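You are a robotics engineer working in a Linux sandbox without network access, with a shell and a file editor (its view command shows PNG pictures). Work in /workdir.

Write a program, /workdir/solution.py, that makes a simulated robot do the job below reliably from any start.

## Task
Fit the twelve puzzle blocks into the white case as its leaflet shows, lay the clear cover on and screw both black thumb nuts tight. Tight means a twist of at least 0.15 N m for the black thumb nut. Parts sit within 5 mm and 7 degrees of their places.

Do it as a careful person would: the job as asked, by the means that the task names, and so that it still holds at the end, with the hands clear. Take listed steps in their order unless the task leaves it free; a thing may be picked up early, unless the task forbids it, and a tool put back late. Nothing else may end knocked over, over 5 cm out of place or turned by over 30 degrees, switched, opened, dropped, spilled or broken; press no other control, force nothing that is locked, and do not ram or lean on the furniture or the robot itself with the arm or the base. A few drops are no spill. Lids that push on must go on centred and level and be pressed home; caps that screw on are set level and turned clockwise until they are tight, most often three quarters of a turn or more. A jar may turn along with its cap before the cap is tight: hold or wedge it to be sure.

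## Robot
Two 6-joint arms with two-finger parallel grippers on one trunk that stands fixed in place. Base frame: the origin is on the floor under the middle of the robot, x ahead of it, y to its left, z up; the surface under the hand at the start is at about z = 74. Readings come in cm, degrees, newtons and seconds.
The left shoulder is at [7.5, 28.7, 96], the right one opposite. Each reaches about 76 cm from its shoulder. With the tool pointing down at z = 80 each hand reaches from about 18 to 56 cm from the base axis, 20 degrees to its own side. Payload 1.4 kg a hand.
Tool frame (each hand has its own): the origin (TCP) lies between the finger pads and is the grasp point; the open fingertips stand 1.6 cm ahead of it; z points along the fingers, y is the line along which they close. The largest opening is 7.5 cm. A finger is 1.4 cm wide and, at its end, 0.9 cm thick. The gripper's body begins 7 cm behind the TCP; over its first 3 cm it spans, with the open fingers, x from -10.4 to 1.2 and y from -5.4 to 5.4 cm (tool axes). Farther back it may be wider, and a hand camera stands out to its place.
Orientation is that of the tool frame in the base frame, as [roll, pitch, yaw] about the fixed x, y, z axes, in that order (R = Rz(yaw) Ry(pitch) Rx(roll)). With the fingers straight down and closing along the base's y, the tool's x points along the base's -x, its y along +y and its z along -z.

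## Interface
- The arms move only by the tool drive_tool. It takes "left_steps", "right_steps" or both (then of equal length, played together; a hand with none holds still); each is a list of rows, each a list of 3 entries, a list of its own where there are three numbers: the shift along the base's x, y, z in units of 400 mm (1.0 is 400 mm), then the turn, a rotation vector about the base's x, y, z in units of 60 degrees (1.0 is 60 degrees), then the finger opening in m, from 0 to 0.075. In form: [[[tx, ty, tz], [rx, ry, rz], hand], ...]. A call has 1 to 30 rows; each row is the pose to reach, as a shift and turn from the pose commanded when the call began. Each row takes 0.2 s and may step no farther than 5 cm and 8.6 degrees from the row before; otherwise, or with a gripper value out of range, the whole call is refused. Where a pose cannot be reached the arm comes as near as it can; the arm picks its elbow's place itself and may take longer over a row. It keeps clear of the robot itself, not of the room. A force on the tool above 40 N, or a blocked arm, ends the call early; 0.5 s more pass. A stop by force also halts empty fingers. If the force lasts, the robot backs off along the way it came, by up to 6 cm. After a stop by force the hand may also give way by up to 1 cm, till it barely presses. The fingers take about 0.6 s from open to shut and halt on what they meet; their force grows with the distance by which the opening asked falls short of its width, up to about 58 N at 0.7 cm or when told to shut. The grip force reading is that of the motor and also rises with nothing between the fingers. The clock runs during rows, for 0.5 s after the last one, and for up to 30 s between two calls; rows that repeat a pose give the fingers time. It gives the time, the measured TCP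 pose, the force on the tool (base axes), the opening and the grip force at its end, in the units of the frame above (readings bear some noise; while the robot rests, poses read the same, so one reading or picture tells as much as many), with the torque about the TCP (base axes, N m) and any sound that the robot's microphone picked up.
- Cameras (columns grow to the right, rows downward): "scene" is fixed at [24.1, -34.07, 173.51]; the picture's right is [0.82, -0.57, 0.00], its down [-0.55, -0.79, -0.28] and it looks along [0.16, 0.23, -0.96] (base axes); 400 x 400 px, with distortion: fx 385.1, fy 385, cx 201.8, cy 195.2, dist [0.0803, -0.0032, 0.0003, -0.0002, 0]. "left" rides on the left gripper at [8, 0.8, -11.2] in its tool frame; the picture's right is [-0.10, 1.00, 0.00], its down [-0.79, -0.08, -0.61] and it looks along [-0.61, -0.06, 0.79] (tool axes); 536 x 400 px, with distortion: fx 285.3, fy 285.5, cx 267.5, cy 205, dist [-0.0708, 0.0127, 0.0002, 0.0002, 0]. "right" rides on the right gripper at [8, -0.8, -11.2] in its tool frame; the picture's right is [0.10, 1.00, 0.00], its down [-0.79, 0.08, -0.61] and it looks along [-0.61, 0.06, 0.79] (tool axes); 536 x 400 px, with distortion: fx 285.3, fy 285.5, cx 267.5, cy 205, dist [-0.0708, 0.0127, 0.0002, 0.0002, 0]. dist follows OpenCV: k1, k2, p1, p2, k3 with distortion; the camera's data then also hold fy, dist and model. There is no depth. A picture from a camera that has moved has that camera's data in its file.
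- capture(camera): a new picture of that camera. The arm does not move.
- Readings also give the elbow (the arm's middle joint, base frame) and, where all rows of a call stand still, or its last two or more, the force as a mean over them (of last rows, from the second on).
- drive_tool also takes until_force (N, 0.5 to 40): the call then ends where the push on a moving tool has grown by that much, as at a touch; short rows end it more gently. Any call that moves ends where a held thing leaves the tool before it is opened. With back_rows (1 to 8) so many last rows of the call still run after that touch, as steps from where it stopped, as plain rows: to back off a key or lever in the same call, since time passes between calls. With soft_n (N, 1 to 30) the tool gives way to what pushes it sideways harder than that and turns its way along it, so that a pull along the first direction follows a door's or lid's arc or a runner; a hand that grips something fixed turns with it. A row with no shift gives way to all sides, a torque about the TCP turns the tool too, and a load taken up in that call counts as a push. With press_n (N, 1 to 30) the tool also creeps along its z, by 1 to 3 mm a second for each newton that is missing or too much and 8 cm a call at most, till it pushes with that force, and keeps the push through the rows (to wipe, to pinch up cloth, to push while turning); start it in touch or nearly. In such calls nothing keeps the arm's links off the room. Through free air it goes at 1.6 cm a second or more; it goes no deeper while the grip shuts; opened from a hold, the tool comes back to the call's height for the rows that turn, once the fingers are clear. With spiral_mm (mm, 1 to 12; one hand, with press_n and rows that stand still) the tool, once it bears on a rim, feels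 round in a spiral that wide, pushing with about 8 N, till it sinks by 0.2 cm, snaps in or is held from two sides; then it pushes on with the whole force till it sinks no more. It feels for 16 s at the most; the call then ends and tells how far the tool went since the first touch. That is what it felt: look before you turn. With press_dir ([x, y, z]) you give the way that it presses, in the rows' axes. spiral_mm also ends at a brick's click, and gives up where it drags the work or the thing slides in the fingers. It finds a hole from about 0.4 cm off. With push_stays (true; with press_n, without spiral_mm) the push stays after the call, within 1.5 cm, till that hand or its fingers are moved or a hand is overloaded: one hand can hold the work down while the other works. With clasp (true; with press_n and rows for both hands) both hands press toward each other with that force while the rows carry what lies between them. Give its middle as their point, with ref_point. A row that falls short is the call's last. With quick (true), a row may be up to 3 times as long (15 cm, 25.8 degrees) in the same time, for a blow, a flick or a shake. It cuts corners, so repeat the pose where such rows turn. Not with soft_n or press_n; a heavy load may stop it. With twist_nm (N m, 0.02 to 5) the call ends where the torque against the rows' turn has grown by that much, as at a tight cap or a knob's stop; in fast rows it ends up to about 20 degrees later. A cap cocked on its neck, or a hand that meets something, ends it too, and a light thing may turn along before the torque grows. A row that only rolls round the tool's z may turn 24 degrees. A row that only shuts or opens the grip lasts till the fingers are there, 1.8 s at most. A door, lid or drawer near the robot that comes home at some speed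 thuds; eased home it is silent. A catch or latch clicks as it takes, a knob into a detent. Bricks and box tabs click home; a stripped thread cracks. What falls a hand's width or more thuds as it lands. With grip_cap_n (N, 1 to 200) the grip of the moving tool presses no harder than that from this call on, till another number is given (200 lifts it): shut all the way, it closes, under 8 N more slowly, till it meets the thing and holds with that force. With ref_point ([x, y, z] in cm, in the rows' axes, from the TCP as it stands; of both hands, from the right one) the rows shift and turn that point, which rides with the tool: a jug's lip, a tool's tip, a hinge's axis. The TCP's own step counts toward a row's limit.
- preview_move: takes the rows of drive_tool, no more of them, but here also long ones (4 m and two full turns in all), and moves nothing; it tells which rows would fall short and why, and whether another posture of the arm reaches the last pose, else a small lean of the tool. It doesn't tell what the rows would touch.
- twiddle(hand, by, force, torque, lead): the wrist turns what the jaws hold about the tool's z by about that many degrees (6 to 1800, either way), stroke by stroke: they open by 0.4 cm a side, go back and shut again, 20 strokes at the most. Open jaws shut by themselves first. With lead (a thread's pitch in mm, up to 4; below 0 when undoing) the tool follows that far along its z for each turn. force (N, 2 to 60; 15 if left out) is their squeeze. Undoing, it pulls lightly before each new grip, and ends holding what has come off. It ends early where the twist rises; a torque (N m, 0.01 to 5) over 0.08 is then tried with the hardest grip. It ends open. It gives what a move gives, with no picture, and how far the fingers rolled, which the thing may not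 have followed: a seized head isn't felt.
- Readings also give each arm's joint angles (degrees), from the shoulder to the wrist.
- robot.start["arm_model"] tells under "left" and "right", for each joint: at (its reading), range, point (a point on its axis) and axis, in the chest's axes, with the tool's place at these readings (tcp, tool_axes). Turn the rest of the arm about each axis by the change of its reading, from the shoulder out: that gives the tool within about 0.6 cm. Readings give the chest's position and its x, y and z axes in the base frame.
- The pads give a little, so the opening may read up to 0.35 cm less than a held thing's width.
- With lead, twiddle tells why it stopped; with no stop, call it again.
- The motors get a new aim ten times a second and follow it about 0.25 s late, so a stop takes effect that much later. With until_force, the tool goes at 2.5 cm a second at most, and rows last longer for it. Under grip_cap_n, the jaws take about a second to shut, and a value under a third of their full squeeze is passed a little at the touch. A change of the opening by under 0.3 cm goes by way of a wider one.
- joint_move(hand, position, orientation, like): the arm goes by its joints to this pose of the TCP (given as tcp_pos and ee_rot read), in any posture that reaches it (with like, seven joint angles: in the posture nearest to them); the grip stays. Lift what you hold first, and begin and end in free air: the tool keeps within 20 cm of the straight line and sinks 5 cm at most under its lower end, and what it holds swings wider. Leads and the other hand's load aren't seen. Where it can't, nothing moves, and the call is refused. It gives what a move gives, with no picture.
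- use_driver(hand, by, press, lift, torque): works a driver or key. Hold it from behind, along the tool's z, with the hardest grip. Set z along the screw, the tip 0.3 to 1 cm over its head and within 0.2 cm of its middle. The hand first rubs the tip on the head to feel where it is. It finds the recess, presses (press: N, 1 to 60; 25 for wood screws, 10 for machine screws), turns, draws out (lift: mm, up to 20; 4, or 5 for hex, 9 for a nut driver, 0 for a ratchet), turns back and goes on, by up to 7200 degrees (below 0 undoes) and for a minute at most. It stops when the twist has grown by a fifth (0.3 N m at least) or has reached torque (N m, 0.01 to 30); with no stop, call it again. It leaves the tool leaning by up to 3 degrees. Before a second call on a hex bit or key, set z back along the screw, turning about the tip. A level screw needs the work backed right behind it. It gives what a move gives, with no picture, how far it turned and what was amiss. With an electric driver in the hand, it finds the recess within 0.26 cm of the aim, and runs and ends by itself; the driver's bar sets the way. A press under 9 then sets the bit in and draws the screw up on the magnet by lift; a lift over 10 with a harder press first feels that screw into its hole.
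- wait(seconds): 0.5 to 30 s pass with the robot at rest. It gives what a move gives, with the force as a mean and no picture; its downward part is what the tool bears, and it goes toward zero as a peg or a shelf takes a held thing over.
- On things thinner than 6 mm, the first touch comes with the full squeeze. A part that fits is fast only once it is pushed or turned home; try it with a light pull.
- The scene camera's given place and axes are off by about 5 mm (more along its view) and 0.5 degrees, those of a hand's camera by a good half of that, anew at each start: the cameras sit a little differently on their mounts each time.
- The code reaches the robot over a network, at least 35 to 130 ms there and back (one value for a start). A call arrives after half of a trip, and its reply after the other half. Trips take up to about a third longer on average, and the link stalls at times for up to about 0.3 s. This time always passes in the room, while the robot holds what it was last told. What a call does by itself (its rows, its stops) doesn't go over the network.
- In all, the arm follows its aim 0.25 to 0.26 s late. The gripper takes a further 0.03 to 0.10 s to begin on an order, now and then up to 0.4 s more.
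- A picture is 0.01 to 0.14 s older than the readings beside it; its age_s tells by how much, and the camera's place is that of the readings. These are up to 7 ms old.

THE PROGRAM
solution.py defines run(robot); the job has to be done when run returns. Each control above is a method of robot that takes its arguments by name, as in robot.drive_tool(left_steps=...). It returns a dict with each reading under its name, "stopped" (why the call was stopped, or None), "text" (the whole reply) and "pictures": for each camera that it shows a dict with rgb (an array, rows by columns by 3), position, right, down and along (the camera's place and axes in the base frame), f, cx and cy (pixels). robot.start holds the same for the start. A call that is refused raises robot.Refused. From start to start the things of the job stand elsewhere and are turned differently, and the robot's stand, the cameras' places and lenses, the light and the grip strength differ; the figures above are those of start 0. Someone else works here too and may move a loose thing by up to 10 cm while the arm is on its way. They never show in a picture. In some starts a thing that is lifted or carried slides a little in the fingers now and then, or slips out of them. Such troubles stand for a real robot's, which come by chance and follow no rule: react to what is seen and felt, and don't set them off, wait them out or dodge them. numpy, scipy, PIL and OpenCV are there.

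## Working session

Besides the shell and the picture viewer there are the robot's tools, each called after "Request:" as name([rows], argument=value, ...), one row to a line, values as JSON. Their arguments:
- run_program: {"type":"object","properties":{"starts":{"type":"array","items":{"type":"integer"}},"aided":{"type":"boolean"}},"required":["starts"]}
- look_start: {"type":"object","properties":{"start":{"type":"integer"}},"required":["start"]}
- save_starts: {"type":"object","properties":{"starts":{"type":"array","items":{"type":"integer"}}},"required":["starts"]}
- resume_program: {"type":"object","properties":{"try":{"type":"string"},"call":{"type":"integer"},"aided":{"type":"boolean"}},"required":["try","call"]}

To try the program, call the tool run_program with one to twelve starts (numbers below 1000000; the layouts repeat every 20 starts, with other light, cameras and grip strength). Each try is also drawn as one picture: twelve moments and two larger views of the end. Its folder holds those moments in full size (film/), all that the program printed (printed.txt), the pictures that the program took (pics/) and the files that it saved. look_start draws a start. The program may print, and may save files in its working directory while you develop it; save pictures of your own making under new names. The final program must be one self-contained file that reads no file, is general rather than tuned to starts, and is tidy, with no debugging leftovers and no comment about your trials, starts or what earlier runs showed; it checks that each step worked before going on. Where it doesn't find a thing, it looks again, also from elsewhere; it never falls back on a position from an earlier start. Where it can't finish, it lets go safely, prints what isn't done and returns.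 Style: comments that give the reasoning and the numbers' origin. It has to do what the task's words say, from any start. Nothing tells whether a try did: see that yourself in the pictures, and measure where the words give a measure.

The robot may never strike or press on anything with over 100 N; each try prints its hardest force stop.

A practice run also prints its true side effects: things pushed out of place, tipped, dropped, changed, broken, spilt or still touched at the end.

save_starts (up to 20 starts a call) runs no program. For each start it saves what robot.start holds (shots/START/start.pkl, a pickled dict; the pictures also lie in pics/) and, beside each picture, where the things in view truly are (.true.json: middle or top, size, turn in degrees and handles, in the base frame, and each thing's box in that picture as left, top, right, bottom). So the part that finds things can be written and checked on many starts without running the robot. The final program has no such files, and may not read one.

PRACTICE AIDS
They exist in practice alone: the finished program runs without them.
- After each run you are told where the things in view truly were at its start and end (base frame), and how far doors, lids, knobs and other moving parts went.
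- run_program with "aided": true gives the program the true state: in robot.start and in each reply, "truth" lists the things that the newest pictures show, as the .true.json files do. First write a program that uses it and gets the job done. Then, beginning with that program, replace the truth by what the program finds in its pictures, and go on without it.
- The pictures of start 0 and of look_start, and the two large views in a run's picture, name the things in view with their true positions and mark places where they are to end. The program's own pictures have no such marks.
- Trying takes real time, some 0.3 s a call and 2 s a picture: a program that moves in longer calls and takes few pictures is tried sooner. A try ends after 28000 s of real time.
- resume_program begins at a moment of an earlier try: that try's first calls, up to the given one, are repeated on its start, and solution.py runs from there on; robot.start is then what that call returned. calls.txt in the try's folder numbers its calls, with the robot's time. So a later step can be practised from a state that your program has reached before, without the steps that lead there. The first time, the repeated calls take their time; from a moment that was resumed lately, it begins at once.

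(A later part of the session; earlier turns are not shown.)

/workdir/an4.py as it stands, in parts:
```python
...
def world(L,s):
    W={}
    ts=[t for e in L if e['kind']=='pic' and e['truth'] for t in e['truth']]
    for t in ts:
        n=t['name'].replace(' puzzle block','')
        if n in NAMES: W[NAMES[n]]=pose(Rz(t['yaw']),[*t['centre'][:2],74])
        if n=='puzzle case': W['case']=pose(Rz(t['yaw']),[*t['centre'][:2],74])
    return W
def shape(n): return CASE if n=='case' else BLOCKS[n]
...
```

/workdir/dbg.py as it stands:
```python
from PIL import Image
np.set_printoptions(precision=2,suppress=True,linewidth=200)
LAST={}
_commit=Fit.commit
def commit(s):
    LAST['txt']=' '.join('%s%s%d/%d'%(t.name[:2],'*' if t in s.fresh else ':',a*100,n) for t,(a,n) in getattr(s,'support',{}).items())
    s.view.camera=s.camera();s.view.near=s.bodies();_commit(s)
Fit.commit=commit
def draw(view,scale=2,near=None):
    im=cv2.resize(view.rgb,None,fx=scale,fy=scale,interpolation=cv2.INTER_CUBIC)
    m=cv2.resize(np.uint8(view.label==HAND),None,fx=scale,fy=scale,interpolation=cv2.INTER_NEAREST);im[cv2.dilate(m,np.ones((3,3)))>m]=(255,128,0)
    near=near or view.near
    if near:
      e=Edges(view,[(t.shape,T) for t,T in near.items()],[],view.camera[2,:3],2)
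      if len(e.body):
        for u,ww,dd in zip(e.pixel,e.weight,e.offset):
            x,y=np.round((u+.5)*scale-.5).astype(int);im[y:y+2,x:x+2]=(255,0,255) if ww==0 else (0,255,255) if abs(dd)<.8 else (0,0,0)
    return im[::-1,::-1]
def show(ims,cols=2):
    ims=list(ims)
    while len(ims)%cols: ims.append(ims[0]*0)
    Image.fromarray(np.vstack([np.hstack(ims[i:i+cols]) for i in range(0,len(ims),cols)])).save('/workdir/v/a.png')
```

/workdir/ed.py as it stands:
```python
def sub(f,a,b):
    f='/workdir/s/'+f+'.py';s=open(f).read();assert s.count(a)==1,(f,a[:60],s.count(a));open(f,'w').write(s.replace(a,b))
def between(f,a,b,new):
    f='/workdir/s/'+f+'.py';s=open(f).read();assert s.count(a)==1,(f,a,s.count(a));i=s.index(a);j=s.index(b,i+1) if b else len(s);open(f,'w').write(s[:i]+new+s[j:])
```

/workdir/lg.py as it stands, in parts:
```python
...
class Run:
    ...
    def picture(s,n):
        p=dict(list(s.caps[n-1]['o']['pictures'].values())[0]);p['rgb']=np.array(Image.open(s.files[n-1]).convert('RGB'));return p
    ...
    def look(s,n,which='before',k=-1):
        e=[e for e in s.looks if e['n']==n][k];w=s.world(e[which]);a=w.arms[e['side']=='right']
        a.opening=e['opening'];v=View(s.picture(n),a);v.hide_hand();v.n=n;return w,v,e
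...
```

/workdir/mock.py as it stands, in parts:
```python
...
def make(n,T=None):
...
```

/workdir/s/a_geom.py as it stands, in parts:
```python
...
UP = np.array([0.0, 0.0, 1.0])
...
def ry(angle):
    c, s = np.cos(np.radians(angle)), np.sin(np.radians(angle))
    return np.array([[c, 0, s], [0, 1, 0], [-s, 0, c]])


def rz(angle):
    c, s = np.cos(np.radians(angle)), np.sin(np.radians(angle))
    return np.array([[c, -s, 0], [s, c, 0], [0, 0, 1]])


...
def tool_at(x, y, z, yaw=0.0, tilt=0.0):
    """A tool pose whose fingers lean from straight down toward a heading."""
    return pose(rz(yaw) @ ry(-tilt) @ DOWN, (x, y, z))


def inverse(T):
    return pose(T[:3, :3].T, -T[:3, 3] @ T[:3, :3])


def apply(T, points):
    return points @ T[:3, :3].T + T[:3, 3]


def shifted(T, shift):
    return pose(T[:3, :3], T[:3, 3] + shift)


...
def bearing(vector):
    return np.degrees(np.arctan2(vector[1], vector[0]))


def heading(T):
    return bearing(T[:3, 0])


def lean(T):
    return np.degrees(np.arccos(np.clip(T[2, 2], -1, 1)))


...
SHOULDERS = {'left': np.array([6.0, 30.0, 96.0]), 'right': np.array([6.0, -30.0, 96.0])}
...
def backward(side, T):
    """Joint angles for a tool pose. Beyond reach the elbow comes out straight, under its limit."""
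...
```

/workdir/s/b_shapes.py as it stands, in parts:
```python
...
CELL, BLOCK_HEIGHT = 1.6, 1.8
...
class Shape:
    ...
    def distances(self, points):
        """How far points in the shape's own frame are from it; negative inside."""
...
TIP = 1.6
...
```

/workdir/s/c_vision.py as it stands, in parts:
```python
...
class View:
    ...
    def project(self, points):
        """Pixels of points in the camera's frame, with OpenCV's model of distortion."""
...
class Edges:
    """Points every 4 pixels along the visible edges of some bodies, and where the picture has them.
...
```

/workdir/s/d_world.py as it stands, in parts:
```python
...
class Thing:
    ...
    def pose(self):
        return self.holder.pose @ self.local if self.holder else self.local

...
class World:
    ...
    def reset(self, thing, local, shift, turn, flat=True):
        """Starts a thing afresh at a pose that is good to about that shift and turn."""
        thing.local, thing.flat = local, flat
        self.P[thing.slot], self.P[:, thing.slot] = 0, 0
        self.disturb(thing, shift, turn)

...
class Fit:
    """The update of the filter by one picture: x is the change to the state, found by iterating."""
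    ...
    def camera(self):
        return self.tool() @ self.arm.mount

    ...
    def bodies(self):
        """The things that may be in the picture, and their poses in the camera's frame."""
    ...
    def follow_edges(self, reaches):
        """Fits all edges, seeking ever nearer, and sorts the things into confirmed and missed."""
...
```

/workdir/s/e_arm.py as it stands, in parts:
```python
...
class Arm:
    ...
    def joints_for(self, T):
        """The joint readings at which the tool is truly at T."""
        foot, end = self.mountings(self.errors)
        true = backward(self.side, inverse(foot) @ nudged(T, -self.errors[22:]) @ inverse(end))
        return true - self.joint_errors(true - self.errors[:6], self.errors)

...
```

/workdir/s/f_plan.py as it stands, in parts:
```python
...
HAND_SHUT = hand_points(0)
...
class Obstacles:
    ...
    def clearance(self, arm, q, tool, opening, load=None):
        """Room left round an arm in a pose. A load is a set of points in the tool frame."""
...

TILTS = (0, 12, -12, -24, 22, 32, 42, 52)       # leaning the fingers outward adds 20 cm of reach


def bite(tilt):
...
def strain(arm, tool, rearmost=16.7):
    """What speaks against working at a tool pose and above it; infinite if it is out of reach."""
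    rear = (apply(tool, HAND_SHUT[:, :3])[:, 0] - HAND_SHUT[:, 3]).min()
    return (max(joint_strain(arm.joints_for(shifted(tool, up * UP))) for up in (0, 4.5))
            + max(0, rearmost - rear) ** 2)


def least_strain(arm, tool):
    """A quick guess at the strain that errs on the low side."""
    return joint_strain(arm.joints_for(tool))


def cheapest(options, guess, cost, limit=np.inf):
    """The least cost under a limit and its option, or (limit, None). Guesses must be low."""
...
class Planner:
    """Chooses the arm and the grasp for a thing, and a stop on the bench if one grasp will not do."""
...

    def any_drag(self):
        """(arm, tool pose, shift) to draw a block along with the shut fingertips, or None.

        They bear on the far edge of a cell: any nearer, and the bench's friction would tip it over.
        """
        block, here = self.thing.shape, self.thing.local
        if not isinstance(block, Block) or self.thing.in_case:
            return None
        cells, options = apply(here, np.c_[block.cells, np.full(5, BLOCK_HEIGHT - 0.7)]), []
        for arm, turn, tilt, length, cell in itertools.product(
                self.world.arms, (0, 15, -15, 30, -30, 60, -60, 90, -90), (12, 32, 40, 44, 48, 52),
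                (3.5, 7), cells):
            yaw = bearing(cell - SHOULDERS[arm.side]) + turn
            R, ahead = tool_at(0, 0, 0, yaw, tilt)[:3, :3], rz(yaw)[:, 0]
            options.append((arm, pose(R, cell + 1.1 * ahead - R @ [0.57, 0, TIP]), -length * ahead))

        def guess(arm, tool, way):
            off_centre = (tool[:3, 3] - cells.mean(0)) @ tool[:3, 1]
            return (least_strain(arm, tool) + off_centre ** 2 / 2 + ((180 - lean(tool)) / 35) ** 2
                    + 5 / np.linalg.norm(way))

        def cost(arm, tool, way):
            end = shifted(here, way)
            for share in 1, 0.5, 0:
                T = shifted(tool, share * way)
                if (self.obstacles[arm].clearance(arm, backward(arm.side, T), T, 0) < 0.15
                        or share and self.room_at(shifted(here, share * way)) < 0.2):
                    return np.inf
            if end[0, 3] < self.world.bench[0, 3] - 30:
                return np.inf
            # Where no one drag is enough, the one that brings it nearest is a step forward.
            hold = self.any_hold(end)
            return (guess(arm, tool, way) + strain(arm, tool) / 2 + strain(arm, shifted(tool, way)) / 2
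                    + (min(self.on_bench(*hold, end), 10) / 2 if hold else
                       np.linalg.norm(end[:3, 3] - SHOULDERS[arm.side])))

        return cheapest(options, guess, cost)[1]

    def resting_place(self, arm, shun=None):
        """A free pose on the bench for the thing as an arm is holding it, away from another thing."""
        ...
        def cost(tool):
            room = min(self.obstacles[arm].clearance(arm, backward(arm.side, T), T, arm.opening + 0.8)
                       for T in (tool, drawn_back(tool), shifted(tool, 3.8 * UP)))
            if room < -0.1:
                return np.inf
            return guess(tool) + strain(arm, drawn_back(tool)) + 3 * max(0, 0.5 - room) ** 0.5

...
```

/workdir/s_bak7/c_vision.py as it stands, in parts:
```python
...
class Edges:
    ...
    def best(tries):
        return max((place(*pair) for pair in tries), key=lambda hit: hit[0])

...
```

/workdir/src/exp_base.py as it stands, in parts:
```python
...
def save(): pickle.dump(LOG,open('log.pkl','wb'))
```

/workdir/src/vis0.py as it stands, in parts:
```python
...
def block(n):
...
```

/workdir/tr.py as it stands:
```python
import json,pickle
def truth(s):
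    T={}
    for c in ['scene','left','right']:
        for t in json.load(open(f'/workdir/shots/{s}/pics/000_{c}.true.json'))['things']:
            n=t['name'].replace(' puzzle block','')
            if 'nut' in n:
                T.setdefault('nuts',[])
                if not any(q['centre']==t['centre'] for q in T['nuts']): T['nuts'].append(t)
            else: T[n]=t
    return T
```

```bash
cd /workdir; cp -r s s_bak16; cat ed.py; cat > e44.py <<'E'
from ed import *
sub('f_plan','''        They bear on the far edge of a cell: any nearer, and the bench's friction would tip it over.
''','''        If they can, they go down behind it. On its top they may slide, and tip a narrow block over.
''')
sub('f_plan','''        for arm, turn, tilt, length, cell in itertools.product(
                self.world.arms, (0, 15, -15, 30, -30, 60, -60, 90, -90), (12, 32, 40, 44, 48, 52),
                (3.5, 7), cells):
''','''        for arm, turn, tilt, length, cell, beyond in itertools.product(
                self.world.arms, (0, 15, -15, 30, -30, 60, -60, 90, -90), (12, 32, 40, 44, 48, 52),
                (3.5, 7), cells, (1.1, 1.6, 2.1, 2.6)):
''')
sub('f_plan','''pose(R, cell + 1.1 * ahead - R @ [0.57, 0, TIP])''','''pose(R, cell + beyond * ahead - R @ [0.57, 0, TIP])''')
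sub('f_plan','''            return (least_strain(arm, tool) + off_centre ** 2 / 2 + ((180 - lean(tool)) / 35) ** 2
                    + 5 / np.linalg.norm(way))
''','''            clear = block.distances(apply(inverse(here) @ tool, HAND_SHUT[:, :3])).min()
            return (least_strain(arm, tool) + off_centre ** 2 / 2 + ((180 - lean(tool)) / 35) ** 2
                    + 5 / np.linalg.norm(way) + 10 * abs(clear - 0.1))
''')
E
python3 e44.py; cat > t54.py <<'E'
from mock import *
for n,k in (11,'I'),(15,'I'),(5,'U'),(6,'W'):
    r,job=make(n);w=job.world;t=w.things[k];t0=time.time()
    arm,tool,way=Planner(w,t).any_drag()
    tip=apply(inverse(t.local)@tool,np.array([0.57,0,TIP]))
    print(n,arm.side,'tilt %.0f'%(180-lean(tool)),'way',way,'tip in block',tip,'elbow %.1f'%arm.joints_for(tool)[2],'clear %.2f'%t.shape.distances(apply(inverse(t.local) @ tool, HAND_SHUT[:, :3])).min(),'%.1fs'%(time.time()-t0))
E
OMP_NUM_THREADS=1 python3 t54.py
```

```text
def sub(f,a,b):
    f='/workdir/s/'+f+'.py';s=open(f).read();assert s.count(a)==1,(f,a[:60],s.count(a));open(f,'w').write(s.replace(a,b))
def between(f,a,b,new):
    f='/workdir/s/'+f+'.py';s=open(f).read();assert s.count(a)==1,(f,a,s.count(a));i=s.index(a);j=s.index(b,i+1) if b else len(s);open(f,'w').write(s[:i]+new+s[j:])
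11 left tilt 52 way [-6.08  3.46 -0.  ] tip in block [2.01 0.59 1.1 ] elbow 53.5 clear 0.12 3.7s
15 left tilt 48 way [-6.99 -0.27 -0.  ] tip in block [1.01 2.03 1.1 ] elbow 37.7 clear -0.33 5.8s
5 right tilt 52 way [-6.99  0.37 -0.  ] tip in block [-2.56 -2.74  1.1 ] elbow 54.1 clear 0.12 3.9s
6 left tilt 48 way [-1.58  6.82 -0.  ] tip in block [-3.15 -0.39  1.1 ] elbow 64.1 clear -0.01 4.5s
```

```bash
cd /workdir; cat > e45.py <<'E'
from ed import *
between('f_plan','    def any_drag(self):','        def cost(arm, tool, way)','''    def any_drag(self):
        """(arm, tool pose, shift) to draw a block along with the shut fingertips, or None.

        They go down behind it if they reach that far. On its top they may slide and tip it over.
        """
        block, here = self.thing.shape, self.thing.local
        if not isinstance(block, Block) or self.thing.in_case:
            return None
        cells, options = apply(here, np.c_[block.cells, np.full(5, BLOCK_HEIGHT - 0.7)]), []
        for arm, turn, tilt, cell in itertools.product(
                self.world.arms, (0, 15, -15, 30, -30, 60, -60, 90, -90), (12, 32, 40, 44, 48, 52), cells):
            yaw = bearing(cell - SHOULDERS[arm.side]) + turn
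            R, ahead = tool_at(0, 0, 0, yaw, tilt)[:3, :3], rz(yaw)[:, 0]
            tool = pose(R, cell + ahead - R @ [0.57, 0, TIP])
            while block.distances(apply(inverse(here) @ tool, HAND_SHUT[:, :3])).min() < 0:
                tool = shifted(tool, 0.15 * ahead)
            options += [(arm, shifted(tool, -short * ahead), -length * ahead, short)
                        for short in (0, 0.4, 0.8) for length in (3.5, 7)]

        def guess(arm, tool, way, short):
            off_centre = (tool[:3, 3] - cells.mean(0)) @ tool[:3, 1]
            return (least_strain(arm, tool) + OFFC * off_centre ** 2 + ((180 - lean(tool)) / 35) ** 2
                    + 5 / np.linalg.norm(way) + 12 * short)

''')
sub('f_plan','def cost(arm, tool, way):','def cost(arm, tool, way, short):')
sub('f_plan','''            return (guess(arm, tool, way) + strain(arm, tool) / 2 + strain(arm, shifted(tool, way)) / 2
''','''            return (guess(arm, tool, way, short) + (strain(arm, tool) + strain(arm, shifted(tool, way))) / 2
''')
sub('f_plan','''        return cheapest(options, guess, cost)[1]

    def resting''','''        best = cheapest(options, guess, cost)[1]
        return best and best[:3]

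    def resting''')
sub('f_plan','TILTS = (0, 12','OFFC = 0.5\nTILTS = (0, 12')
E
python3 e45.py; cat > t54.py <<'E'
import mock
from mock import *
for mock.OFFC in 0.5,0.1:
  for n,k in (11,'I'),(15,'I'),(5,'U'),(6,'W'):
    r,job=make(n);w=job.world;t=w.things[k];t0=time.time()
    arm,tool,way=Planner(w,t).any_drag()
    tip=apply(inverse(t.local)@tool,np.array([0.57,0,TIP]))
    print(n,arm.side,'tilt %.0f'%(180-lean(tool)),'way',way,'tip in block',tip,'elbow %.1f'%arm.joints_for(tool)[2],'clear %.2f'%t.shape.distances(apply(inverse(t.local) @ tool, HAND_SHUT[:, :3])).min(),'%.1fs'%(time.time()-t0))
E
OMP_NUM_THREADS=1 python3 t54.py
```

```text
11 left tilt 44 way [-6.77  1.77 -0.  ] tip in block [1.88 1.14 1.1 ] elbow 42.0 clear 0.09 4.9s
15 left tilt 48 way [-6.99 -0.27 -0.  ] tip in block [1.15 2.09 1.1 ] elbow 36.1 clear -0.33 5.1s
5 right tilt 48 way [-6.64  2.22 -0.  ] tip in block [-2.59 -1.07  1.1 ] elbow 47.1 clear 0.02 4.9s
6 left tilt 48 way [-1.77  6.77 -0.  ] tip in block [-3.27 -0.92  1.1 ] elbow 63.6 clear 0.11 4.7s
11 left tilt 44 way [-7.    0.08 -0.  ] tip in block [1.86 0.29 1.1 ] elbow 50.6 clear 0.06 6.4s
15 left tilt 48 way [-6.99 -0.27 -0.  ] tip in block [1.15 2.09 1.1 ] elbow 36.1 clear -0.33 5.5s
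5 right tilt 44 way [-6.98  0.57 -0.  ] tip in block [-1.98 -0.09  1.1 ] elbow 47.1 clear 0.11 5.2s
6 left tilt 48 way [-1.77  6.77 -0.  ] tip in block [-3.27 -0.92  1.1 ] elbow 63.6 clear 0.11 5.1s
```

```bash
cd /workdir; cat > t55.py <<'E'
import mock
from mock import *
r,job=make(15);w=job.world;t=w.things['I'];p=Planner(w,t);arm=w.arms[0];here=t.local;block=t.shape
print(w.leaflet[:2,3],here[:2,3],heading(here))
cells=apply(here, np.c_[block.cells, np.full(5, BLOCK_HEIGHT - 0.7)])
for i,cell in enumerate(cells):
  for turn in (-30,-22,-15,-8,0,8,15):
    out=''
    for tilt in 44,48,52,55:
        yaw = bearing(cell - SHOULDERS[arm.side]) + turn
        R, ahead = tool_at(0, 0, 0, yaw, tilt)[:3, :3], rz(yaw)[:, 0]
        tool = pose(R, cell + ahead - R @ [0.57, 0, TIP])
        while block.distances(apply(inverse(here) @ tool, HAND_SHUT[:, :3])).min() < 0: tool = shifted(tool, 0.15 * ahead)
        out+='  %d: e%.0f/%.0f c%.2f'%(tilt,arm.joints_for(tool)[2],arm.joints_for(shifted(tool,4.5*UP))[2],p.obstacles[arm].clearance(arm, backward(arm.side, tool), tool, 0))
    print(cell[:2].round(1),turn,out)
E
OMP_NUM_THREADS=1 python3 t55.py
```

```text
[65.9  3.9] [72.5 31.1] -21.0
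[73.6 34.1] -30   44: e14/14 c1.01  48: e14/14 c1.00  52: e14/14 c0.91  55: e23/22 c0.08
[73.6 34.1] -22   44: e14/14 c1.01  48: e14/14 c1.00  52: e24/20 c0.67  55: e38/37 c0.08
[73.6 34.1] -15   44: e14/14 c1.01  48: e14/14 c0.63  52: e33/32 c-0.28  55: e43/43 c-0.80
[73.6 34.1] -8   44: e14/14 c1.01  48: e14/14 c0.21  52: e37/36 c-0.89  55: e46/46 c-1.72
[73.6 34.1] 0   44: e14/14 c1.01  48: e14/14 c0.21  52: e39/38 c-0.88  55: e47/47 c-1.66
[73.6 34.1] 8   44: e14/14 c1.01  48: e14/14 c0.21  52: e36/35 c-0.89  55: e45/45 c-1.72
[73.6 34.1] 15   44: e14/14 c1.01  48: e14/14 c0.21  52: e31/30 c-0.89  55: e42/42 c-1.72
[73.1 32.6] -30   44: e14/14 c0.51  48: e14/14 c0.96  52: e14/14 c0.91  55: e34/33 c0.08
[73.1 32.6] -22   44: e14/14 c0.72  48: e14/14 c0.82  52: e34/33 c0.00  55: e44/43 c-0.44
[73.1 32.6] -15   44: e14/14 c0.92  48: e18/14 c0.22  52: e40/39 c-0.87  55: e47/47 c-1.69
[73.1 32.6] -8   44: e14/14 c1.01  48: e24/15 c0.21  52: e42/41 c-0.89  55: e50/50 c-1.72
[73.1 32.6] 0   44: e14/14 c1.01  48: e23/14 c0.21  52: e42/41 c-0.89  55: e50/50 c-1.72
[73.1 32.6] 8   44: e14/14 c0.88  48: e14/14 c0.22  52: e39/38 c-0.83  55: e47/47 c-1.62
[73.1 32.6] 15   44: e14/14 c0.01  48: e14/14 c-0.05  52: e32/31 c-0.88  55: e43/42 c-1.68
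[72.5 31.1] -30   44: e14/14 c-1.00  48: e14/14 c-0.53  52: e31/28 c-0.06  55: e40/39 c0.08
[72.5 31.1] -22   44: e14/14 c-0.80  48: e25/19 c-0.46  52: e41/40 c-0.77  55: e49/48 c-1.50
[72.5 31.1] -15   44: e14/14 c-0.63  48: e32/29 c-0.39  52: e46/45 c-0.89  55: e52/52 c-1.72
[72.5 31.1] -8   44: e14/14 c-0.31  48: e34/32 c-0.21  52: e47/47 c-0.88  55: e54/54 c-1.70
[72.5 31.1] 0   44: e14/14 c0.03  48: e34/31 c0.04  52: e47/47 c-0.88  55: e54/54 c-1.70
[72.5 31.1] 8   44: e14/14 c-0.49  48: e30/27 c-0.55  52: e45/44 c-0.78  55: e52/52 c-1.45
[72.5 31.1] 15   44: e14/14 c-0.81  48: e20/14 c-0.92  52: e41/40 c-1.02  55: e48/48 c-1.04
[71.9 29.6] -30   44: e14/14 c-2.24  48: e14/14 c-1.42  52: e37/35 c-0.73  55: e45/44 c-0.97
[71.9 29.6] -22   44: e14/14 c-2.33  48: e33/30 c-2.01  52: e46/45 c-1.35  55: e53/52 c-1.72
[71.9 29.6] -15   44: e14/14 c-2.17  48: e39/37 c-1.92  52: e50/49 c-1.66  55: e56/56 c-1.52
[71.9 29.6] -8   44: e19/14 c-1.87  48: e40/38 c-1.75  52: e52/51 c-1.61  55: e58/58 c-1.72
[71.9 29.6] 0   44: e17/14 c-1.42  48: e40/38 c-1.41  52: e51/51 c-1.41  55: e58/58 c-1.40
[71.9 29.6] 8   44: e14/14 c-1.65  48: e37/35 c-1.70  52: e50/49 c-1.59  55: e56/56 c-1.60
[71.9 29.6] 15   44: e14/14 c-1.86  48: e32/29 c-1.86  52: e46/45 c-1.98  55: e53/53 c-2.08
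[71.4 28.1] -30   44: e14/14 c-1.63  48: e29/24 c-1.20  52: e43/42 c-0.89  55: e50/49 c-1.72
[71.4 28.1] -22   44: e14/14 c-2.28  48: e40/38 c-1.41  52: e50/49 c-0.82  55: e56/56 c-1.59
[71.4 28.1] -15   44: e26/17 c-3.15  48: e44/42 c-2.24  52: e54/53 c-1.34  55: e60/60 c-1.72
[71.4 28.1] -8   44: e31/26 c-3.43  48: e46/45 c-2.92  52: e55/55 c-2.14  55: e61/61 c-1.46
[71.4 28.1] 0   44: e31/26 c-3.00  48: e46/45 c-2.97  52: e55/54 c-2.94  55: e61/61 c-2.33
[71.4 28.1] 8   44: e26/17 c-2.88  48: e44/42 c-2.74  52: e53/53 c-2.81  55: e59/59 c-2.69
[71.4 28.1] 15   44: e14/14 c-2.75  48: e39/36 c-2.88  52: e50/49 c-2.69  55: e56/56 c-2.76
```

```bash
cd /workdir; cat > e46.py <<'E'
from ed import *
sub('f_plan','np.full(5, BLOCK_HEIGHT - 0.7)]), []','np.full(5, BLOCK_HEIGHT - HOOK)]), []')
sub('f_plan','(12, 32, 40, 44, 48, 52), cells):','(12, 32, 40, 45, 49), cells):')
sub('f_plan','OFFC = 0.5\nTILTS = (0, 12, -12, -24, 22, 32, 42, 52)       # leaning the fingers outward adds 20 cm of reach\n',
'''TILTS = (0, 12, -12, -24, 22, 32, 42, 52)       # leaning the fingers outward adds 20 cm of reach
HOOK = 0.45     # how deep the fingertips go down behind a block that is out of reach for a grip
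''')
sub('f_plan','OFFC * off_centre ** 2','off_centre ** 2 / 4')
sub('f_plan','for short in (0, 0.4, 0.8)','for short in (0, 0.3, 0.6)')
E
python3 e46.py; sed -i 's/^for mock.OFFC in 0.5,0.1:/if 1:/' t54.py;  OMP_NUM_THREADS=1 python3 t54.py
```

```text
11 left tilt 45 way [-7.   -0.04 -0.  ] tip in block [1.73 1.81 1.35] elbow 46.0 clear 0.09 4.4s
15 left tilt 49 way [-6.99 -0.27 -0.  ] tip in block [1.61 2.29 1.35] elbow 34.4 clear 0.04 6.9s
5 right tilt 45 way [-6.89 -1.25 -0.  ] tip in block [-0.93 -0.21  1.35] elbow 52.5 clear 0.01 4.6s
6 left tilt 45 way [-1.77  6.77 -0.  ] tip in block [-2.98 -0.84  1.35] elbow 61.1 clear 0.09 4.3s
```

```bash
cd /workdir; sed -n '/^class Edges/,/^def /p' s/c_vision.py; grep -n "def " s/c_vision.py
```

```text
class Edges:
    """Points every 4 pixels along the visible edges of some bodies, and where the picture has them.

    Each point has its body's number, its place in the camera's frame, a normal in the picture that
    points into its face, the offset along it at which an edge was found, and a weight (0: none).
    """

    def __init__(self, view, bodies, screens, up, reach):
        self.view = view
        self.lay_out(bodies, screens, up)
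        self.offset = self.weight = self.telling = None
        if len(self.body):
            self.measure(reach)

    def lay_out(self, bodies, screens, up):
        view = self.view
        body = np.concatenate([np.full(len(s.edges), i) for i, (s, _) in enumerate(bodies)])
        colour = np.concatenate([s.edge_colours for s, _ in bodies])
        curved = np.array([s.is_round for s, _ in bodies])[body]
        edges = np.vstack([s.edges @ T[:3, :3].T + np.outer([1, 1, 0, 0, 0, 0], T[:3, 3])
                           for s, T in bodies])
        # An edge with one face in view is an outline. With two it is a crease, which shows only
        # where one of them faces up into the light and the other does not. Overhangs are too dark.
        upward = edges[:, 2:4] @ up
        faces = (np.einsum('nfi,ni->nf', edges[:, 2:4], edges[:, 0]) < 0) & (upward > -0.5)
        crease = faces.all(1)
        second = np.where(crease, upward[:, 1] > upward[:, 0], faces[:, 1])
        inward = np.where(second[:, None], edges[:, 5], edges[:, 4])
        usable = faces.any(1) & (edges[:, :2, 2].max(1) > 4)
        usable &= ~crease | (np.abs(upward[:, 0] - upward[:, 1]) > 0.5) & (colour != GLASS)
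        start, span = edges[:, 0], edges[:, 1] - edges[:, 0]
        middle = start + span / 2
        length = 10 * np.linalg.norm(view.project(middle + span / 10) - view.project(middle), axis=1)
        length = np.clip(length, 1e-3, 400)
        end = np.where(curved, 0, 2.5)          # corners are blurred, so they are left out
        count = np.where(usable, np.ceil((length - 2 * end - 1) / 4), 0).clip(0).astype(int)
        e = np.repeat(np.arange(len(edges)), count)
        k = np.arange(len(e)) - np.repeat(np.cumsum(count) - count, count)
        share = (end[e] + (k + 0.5) / count[e] * (length - 2 * end)[e]) / length[e]
        place = start[e] + span[e] * share[:, None]
        pixel = view.project(place)
        inside = (place[:, 2] > 4) & (pixel > 4).all(1) & (pixel < view.size - 5).all(1)
        e, place, pixel = e[inside], place[inside], pixel[inside]
        self.body = body[e]
        if not len(e):
            return
        normal = unit(view.project(place + 0.01 * unit(span[e])) - pixel)[:, ::-1] * [-1, 1]
        breadth = 100 * ((view.project(place + 0.01 * inward[e]) - pixel) * normal).sum(1)
        normal *= np.sign(breadth + 1e-12)[:, None]
        beside = pixel[:, None] + np.array([0, 2.5, -2.5])[:, None] * normal[:, None]
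        rays = view.rays(beside.reshape(-1, 2))
        rays[::3] = place / place[:, 2:]
        depth, which = (a.reshape(-1, 3) for a in cast(bodies + screens, rays))
        own = which == self.body[:, None]
        clear = depth > place[:, 2:] - 0.03
        keep = clear[:, 0] & (clear | own).all(1) & (own[:, 2] | ~crease[e])
        keep &= (view.labels_at(beside) != HAND).all(1)
        # The edge of a narrow face blurs into the next. A toppled block may show no better ones.
        toppled = np.array([T[:3, 2] @ up < 0.5 for _, T in bodies])[self.body]
        keep &= (np.abs(breadth) > 4) | (colour[e] == GLASS) | toppled
        behind = np.array([s.colour for s, _ in bodies + screens] + [BENCH])[which[:, 2]]
        # The clear plate shows only against the bench, and a colour against itself only as a lit
        # face against a shaded one.
        keep &= (colour[e] != GLASS) | (which[:, 1:] < 0).all(1)
        lit = np.where(second, upward[:, 1], upward[:, 0])[e] > 0.7
        keep &= (colour[e] != behind) | lit
        self.body, self.place, self.pixel, self.normal, self.colour, self.behind, self.curved = (
            a[keep] for a in (self.body, place, pixel, normal, colour[e], behind, curved[e]))
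        self.grazed = ((colour[e] <= BLUE) & ~lit & (np.abs(breadth) < 8))[keep]

    def measure(self, reach):
        view, colour, behind = self.view, self.colour, self.behind
        steps = np.arange(-reach - 3, reach + 3.01, 0.5)
        line = self.pixel[:, None] + steps[None, :, None] * self.normal[:, None]
        across = self.normal[:, None, ::-1] * [-1, 1]
        rgb = view.rgb.astype(np.float32)
        profile = sum(sample(rgb, line + k * across) for k in (-1.2, 0, 1.2)) / 3
        # Each edge is sought in a mix of the channels that rises toward its face. For paint that
        # is the part of its colour which the background lacks, so shadows make no edge.
        tint, other = view.tints[colour], unit(view.tints[behind])
        mix = tint - (tint * other).sum(1, keepdims=True) * other
        mix[colour == WHITE] = np.where((behind == BLUE)[colour == WHITE, None], [1, 0, 0], UP)
        mix[colour == BLACK] = -1
        mix[colour == GLASS] = [-1, 0.9, 0]
        alike = (colour == behind) & (colour != WHITE)
        mix[alike] = tint[alike]
        rise = 2 * gaussian_filter1d(np.einsum('nsc,nc->ns', profile, unit(mix)), 1.2, order=1)
        k = np.arange(5, len(steps) - 5)
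        labels, value = view.labels_at(line), profile.max(2)
        inner, outer = labels[:, k + 5], labels[:, k - 5]
        colour, behind, alike = colour[:, None], behind[:, None], alike[:, None]
        fits = np.select(
            [colour <= BLUE, colour == WHITE, colour == GLASS],
            [(inner == colour) & ((outer == colour) == alike),
             (inner == BENCH) & ((outer > BLUE) | (behind <= BLUE)),
             (inner == BENCH) & (outer == BENCH)],
            (inner > BLUE) & np.where(alike, value[:, k + 5] < 120,
                                      value[:, k + 5] < 0.7 * value[:, k - 5]))
        peak = (rise[:, k] >= rise[:, k - 1]) & (rise[:, k] > rise[:, k + 1]) & (rise[:, k] > 2.5)
        score = np.where(peak & fits & (inner != HAND) & (outer != HAND),
                         np.sqrt(np.abs(rise[:, k])) * np.exp(-0.5 * (steps[k] / reach) ** 2), 0)
        rows, best = np.arange(len(score)), k[score.argmax(1)]
        self.offset = steps[best] + 0.5 * vertex(*(rise[rows, best + i] for i in (-1, 0, 1)))
        self.weight = (score.max(1) > 0) * np.clip(rise[rows, best] / 8, 0, 1)
        # A point that is not found speaks against its body, unless it cannot be expected to show:
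        # a crease, the clear plate, a nut's glossy rim in shade, or paint that has no hue because
        # it is too dark or, seen at a grazing angle, mirrors its surroundings.
        middle = len(steps) // 2
        dark = np.select([self.curved, self.colour <= BLUE], [90, 45])
        faint = (self.colour == GLASS) | self.grazed | (value[:, middle - 8:middle + 8].max(1) <= dark)
        self.telling = ~alike[:, 0] & ((self.weight > 0) | ~faint)


def vertex(before, at, after):
6:    def __init__(self, picture, arm):
29:    def smooth(self):
32:    def project(self, points):
41:    def rays(self, pixels):
47:    def gradients(self, points, normals):
53:    def labels_at(self, pixels):
56:    def silhouette(self, hulls, grow=0):
64:    def cover(self, likeness, shape, T):
68:    def hide_hand(self):
75:    def blueness(self):
79:    def likeness(self, colour):
96:def read_camera(picture):
101:def sample(image, pixels, mode=cv2.INTER_LINEAR, outside=0):
106:def fill_hull(mask, points):
111:def cast(bodies, rays):
141:    def __init__(self, view, bodies, screens, up, reach):
148:    def lay_out(self, bodies, screens, up):
204:    def measure(self, reach):
247:def vertex(before, at, after):
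252:def fit_mount(views, told):
263:    def outline_in(view, mount):
299:def find_bench(views, case):
303:    def contrast(mask_of, inside, outside):
313:    def white(view):
330:def match(view, camera, likeness, shapes, middle, reach, pixel_size, stance=None):
346:    def place(shape, yaw):
358:    def turned(shape):
369:def climb(score, best, steps, tries):
380:def blobs(view, camera, mask, height, whole_only):
```

```bash
cd /workdir; cat > t56.py <<'E'
from lg import *
r=Run(sys.argv[1]);ims=[]
flip=pose(ry(180),BLOCK_HEIGHT*UP)
for n in map(int,sys.argv[2:]):
    out=[]
    for k,F in enumerate((np.eye(4),flip)):
        w,v,e=r.look(n,'before');w2=r.world(e['after']);t=w.things['I'];t2=w2.things['I']
        for a,b in zip(w.arms,w2.arms): a.errors=b.errors
        for a in w.things: w.things[a].local=w2.things[a].local
        w.reset(t,t2.local@F,0.1,2,flat=t2.flat);t.sure=True
        f=Fit(w,v);f.follow_edges((5,3,2));near=f.bodies();i=list(near).index(t)
        ed=Edges(v,[(x.shape,T) for x,T in near.items()],[],f.camera()[2,:3],4);own=(ed.body==i)&(ed.weight>0)
        out.append('%3d/%3d m%.2f'%(own.sum(),(ed.body==i).sum(),np.minimum(abs(ed.offset[own]),2).mean()))
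        if k==0:
            c=v.project(apply(near[t],t.shape.corners)).mean(0).astype(int);im=np.pad(r.picture(n)['rgb'],((200,200),(200,200),(0,0)))
            im=cv2.resize(np.ascontiguousarray(im[c[1]+130:c[1]+270,c[0]+130:c[0]+270][::-1,::-1]),None,fx=2.8,fy=2.8,interpolation=cv2.INTER_CUBIC)
            im=(255*(im/255.)**0.6).astype(np.uint8);cv2.putText(im,str(n),(4,16),0,.55,(255,255,0),2);ims.append(im);top=near[t][:3,2]
    print(n,out,'believed top in shown picture (right,down,away)',(top*[-1,-1,1]).round(1))
while len(ims)%4: ims.append(ims[0]*0)
Image.fromarray(np.vstack([np.hstack(ims[i:i+4]) for i in range(0,len(ims),4)])).save('v/a.png')
E
OMP_NUM_THREADS=1 python3 t56.py 038_191 17 18 23 24 29 30 31 32 39 40 41 48
```

```text
17 ['123/124 m0.35', '115/115 m0.46'] believed top in shown picture (right,down,away) [-0.1 -1.  -0.1]
18 ['115/118 m0.35', '107/108 m0.47'] believed top in shown picture (right,down,away) [-0.1 -1.  -0.2]
23 ['125/125 m0.10', ' 88/ 88 m0.09'] believed top in shown picture (right,down,away) [-0.5  0.3 -0.8]
24 ['127/127 m0.22', ' 91/ 91 m0.14'] believed top in shown picture (right,down,away) [-0.4  0.2 -0.9]
29 [' 69/ 69 m0.15', ' 70/ 70 m0.24'] believed top in shown picture (right,down,away) [-1.   0.1 -0.1]
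30 [' 69/ 69 m0.15', ' 72/ 72 m0.17'] believed top in shown picture (right,down,away) [-1.   0.1 -0.1]
31 [' 69/ 69 m0.15', ' 69/ 69 m0.16'] believed top in shown picture (right,down,away) [-1.   0.1 -0.1]
32 [' 36/ 36 m0.34', ' 37/ 37 m0.30'] believed top in shown picture (right,down,away) [-1.   0.1 -0.1]
39 [' 75/ 75 m0.26', ' 75/ 75 m0.11'] believed top in shown picture (right,down,away) [ 1.  -0.1  0.1]
40 [' 75/ 75 m0.25', ' 72/ 72 m0.14'] believed top in shown picture (right,down,away) [ 1.  -0.1  0.1]
41 [' 42/ 42 m0.20', ' 42/ 42 m0.07'] believed top in shown picture (right,down,away) [ 1.  -0.1  0.1]
48 [' 69/ 69 m0.15', ' 71/ 71 m0.22'] believed top in shown picture (right,down,away) [-1.   0.1 -0.1]
```

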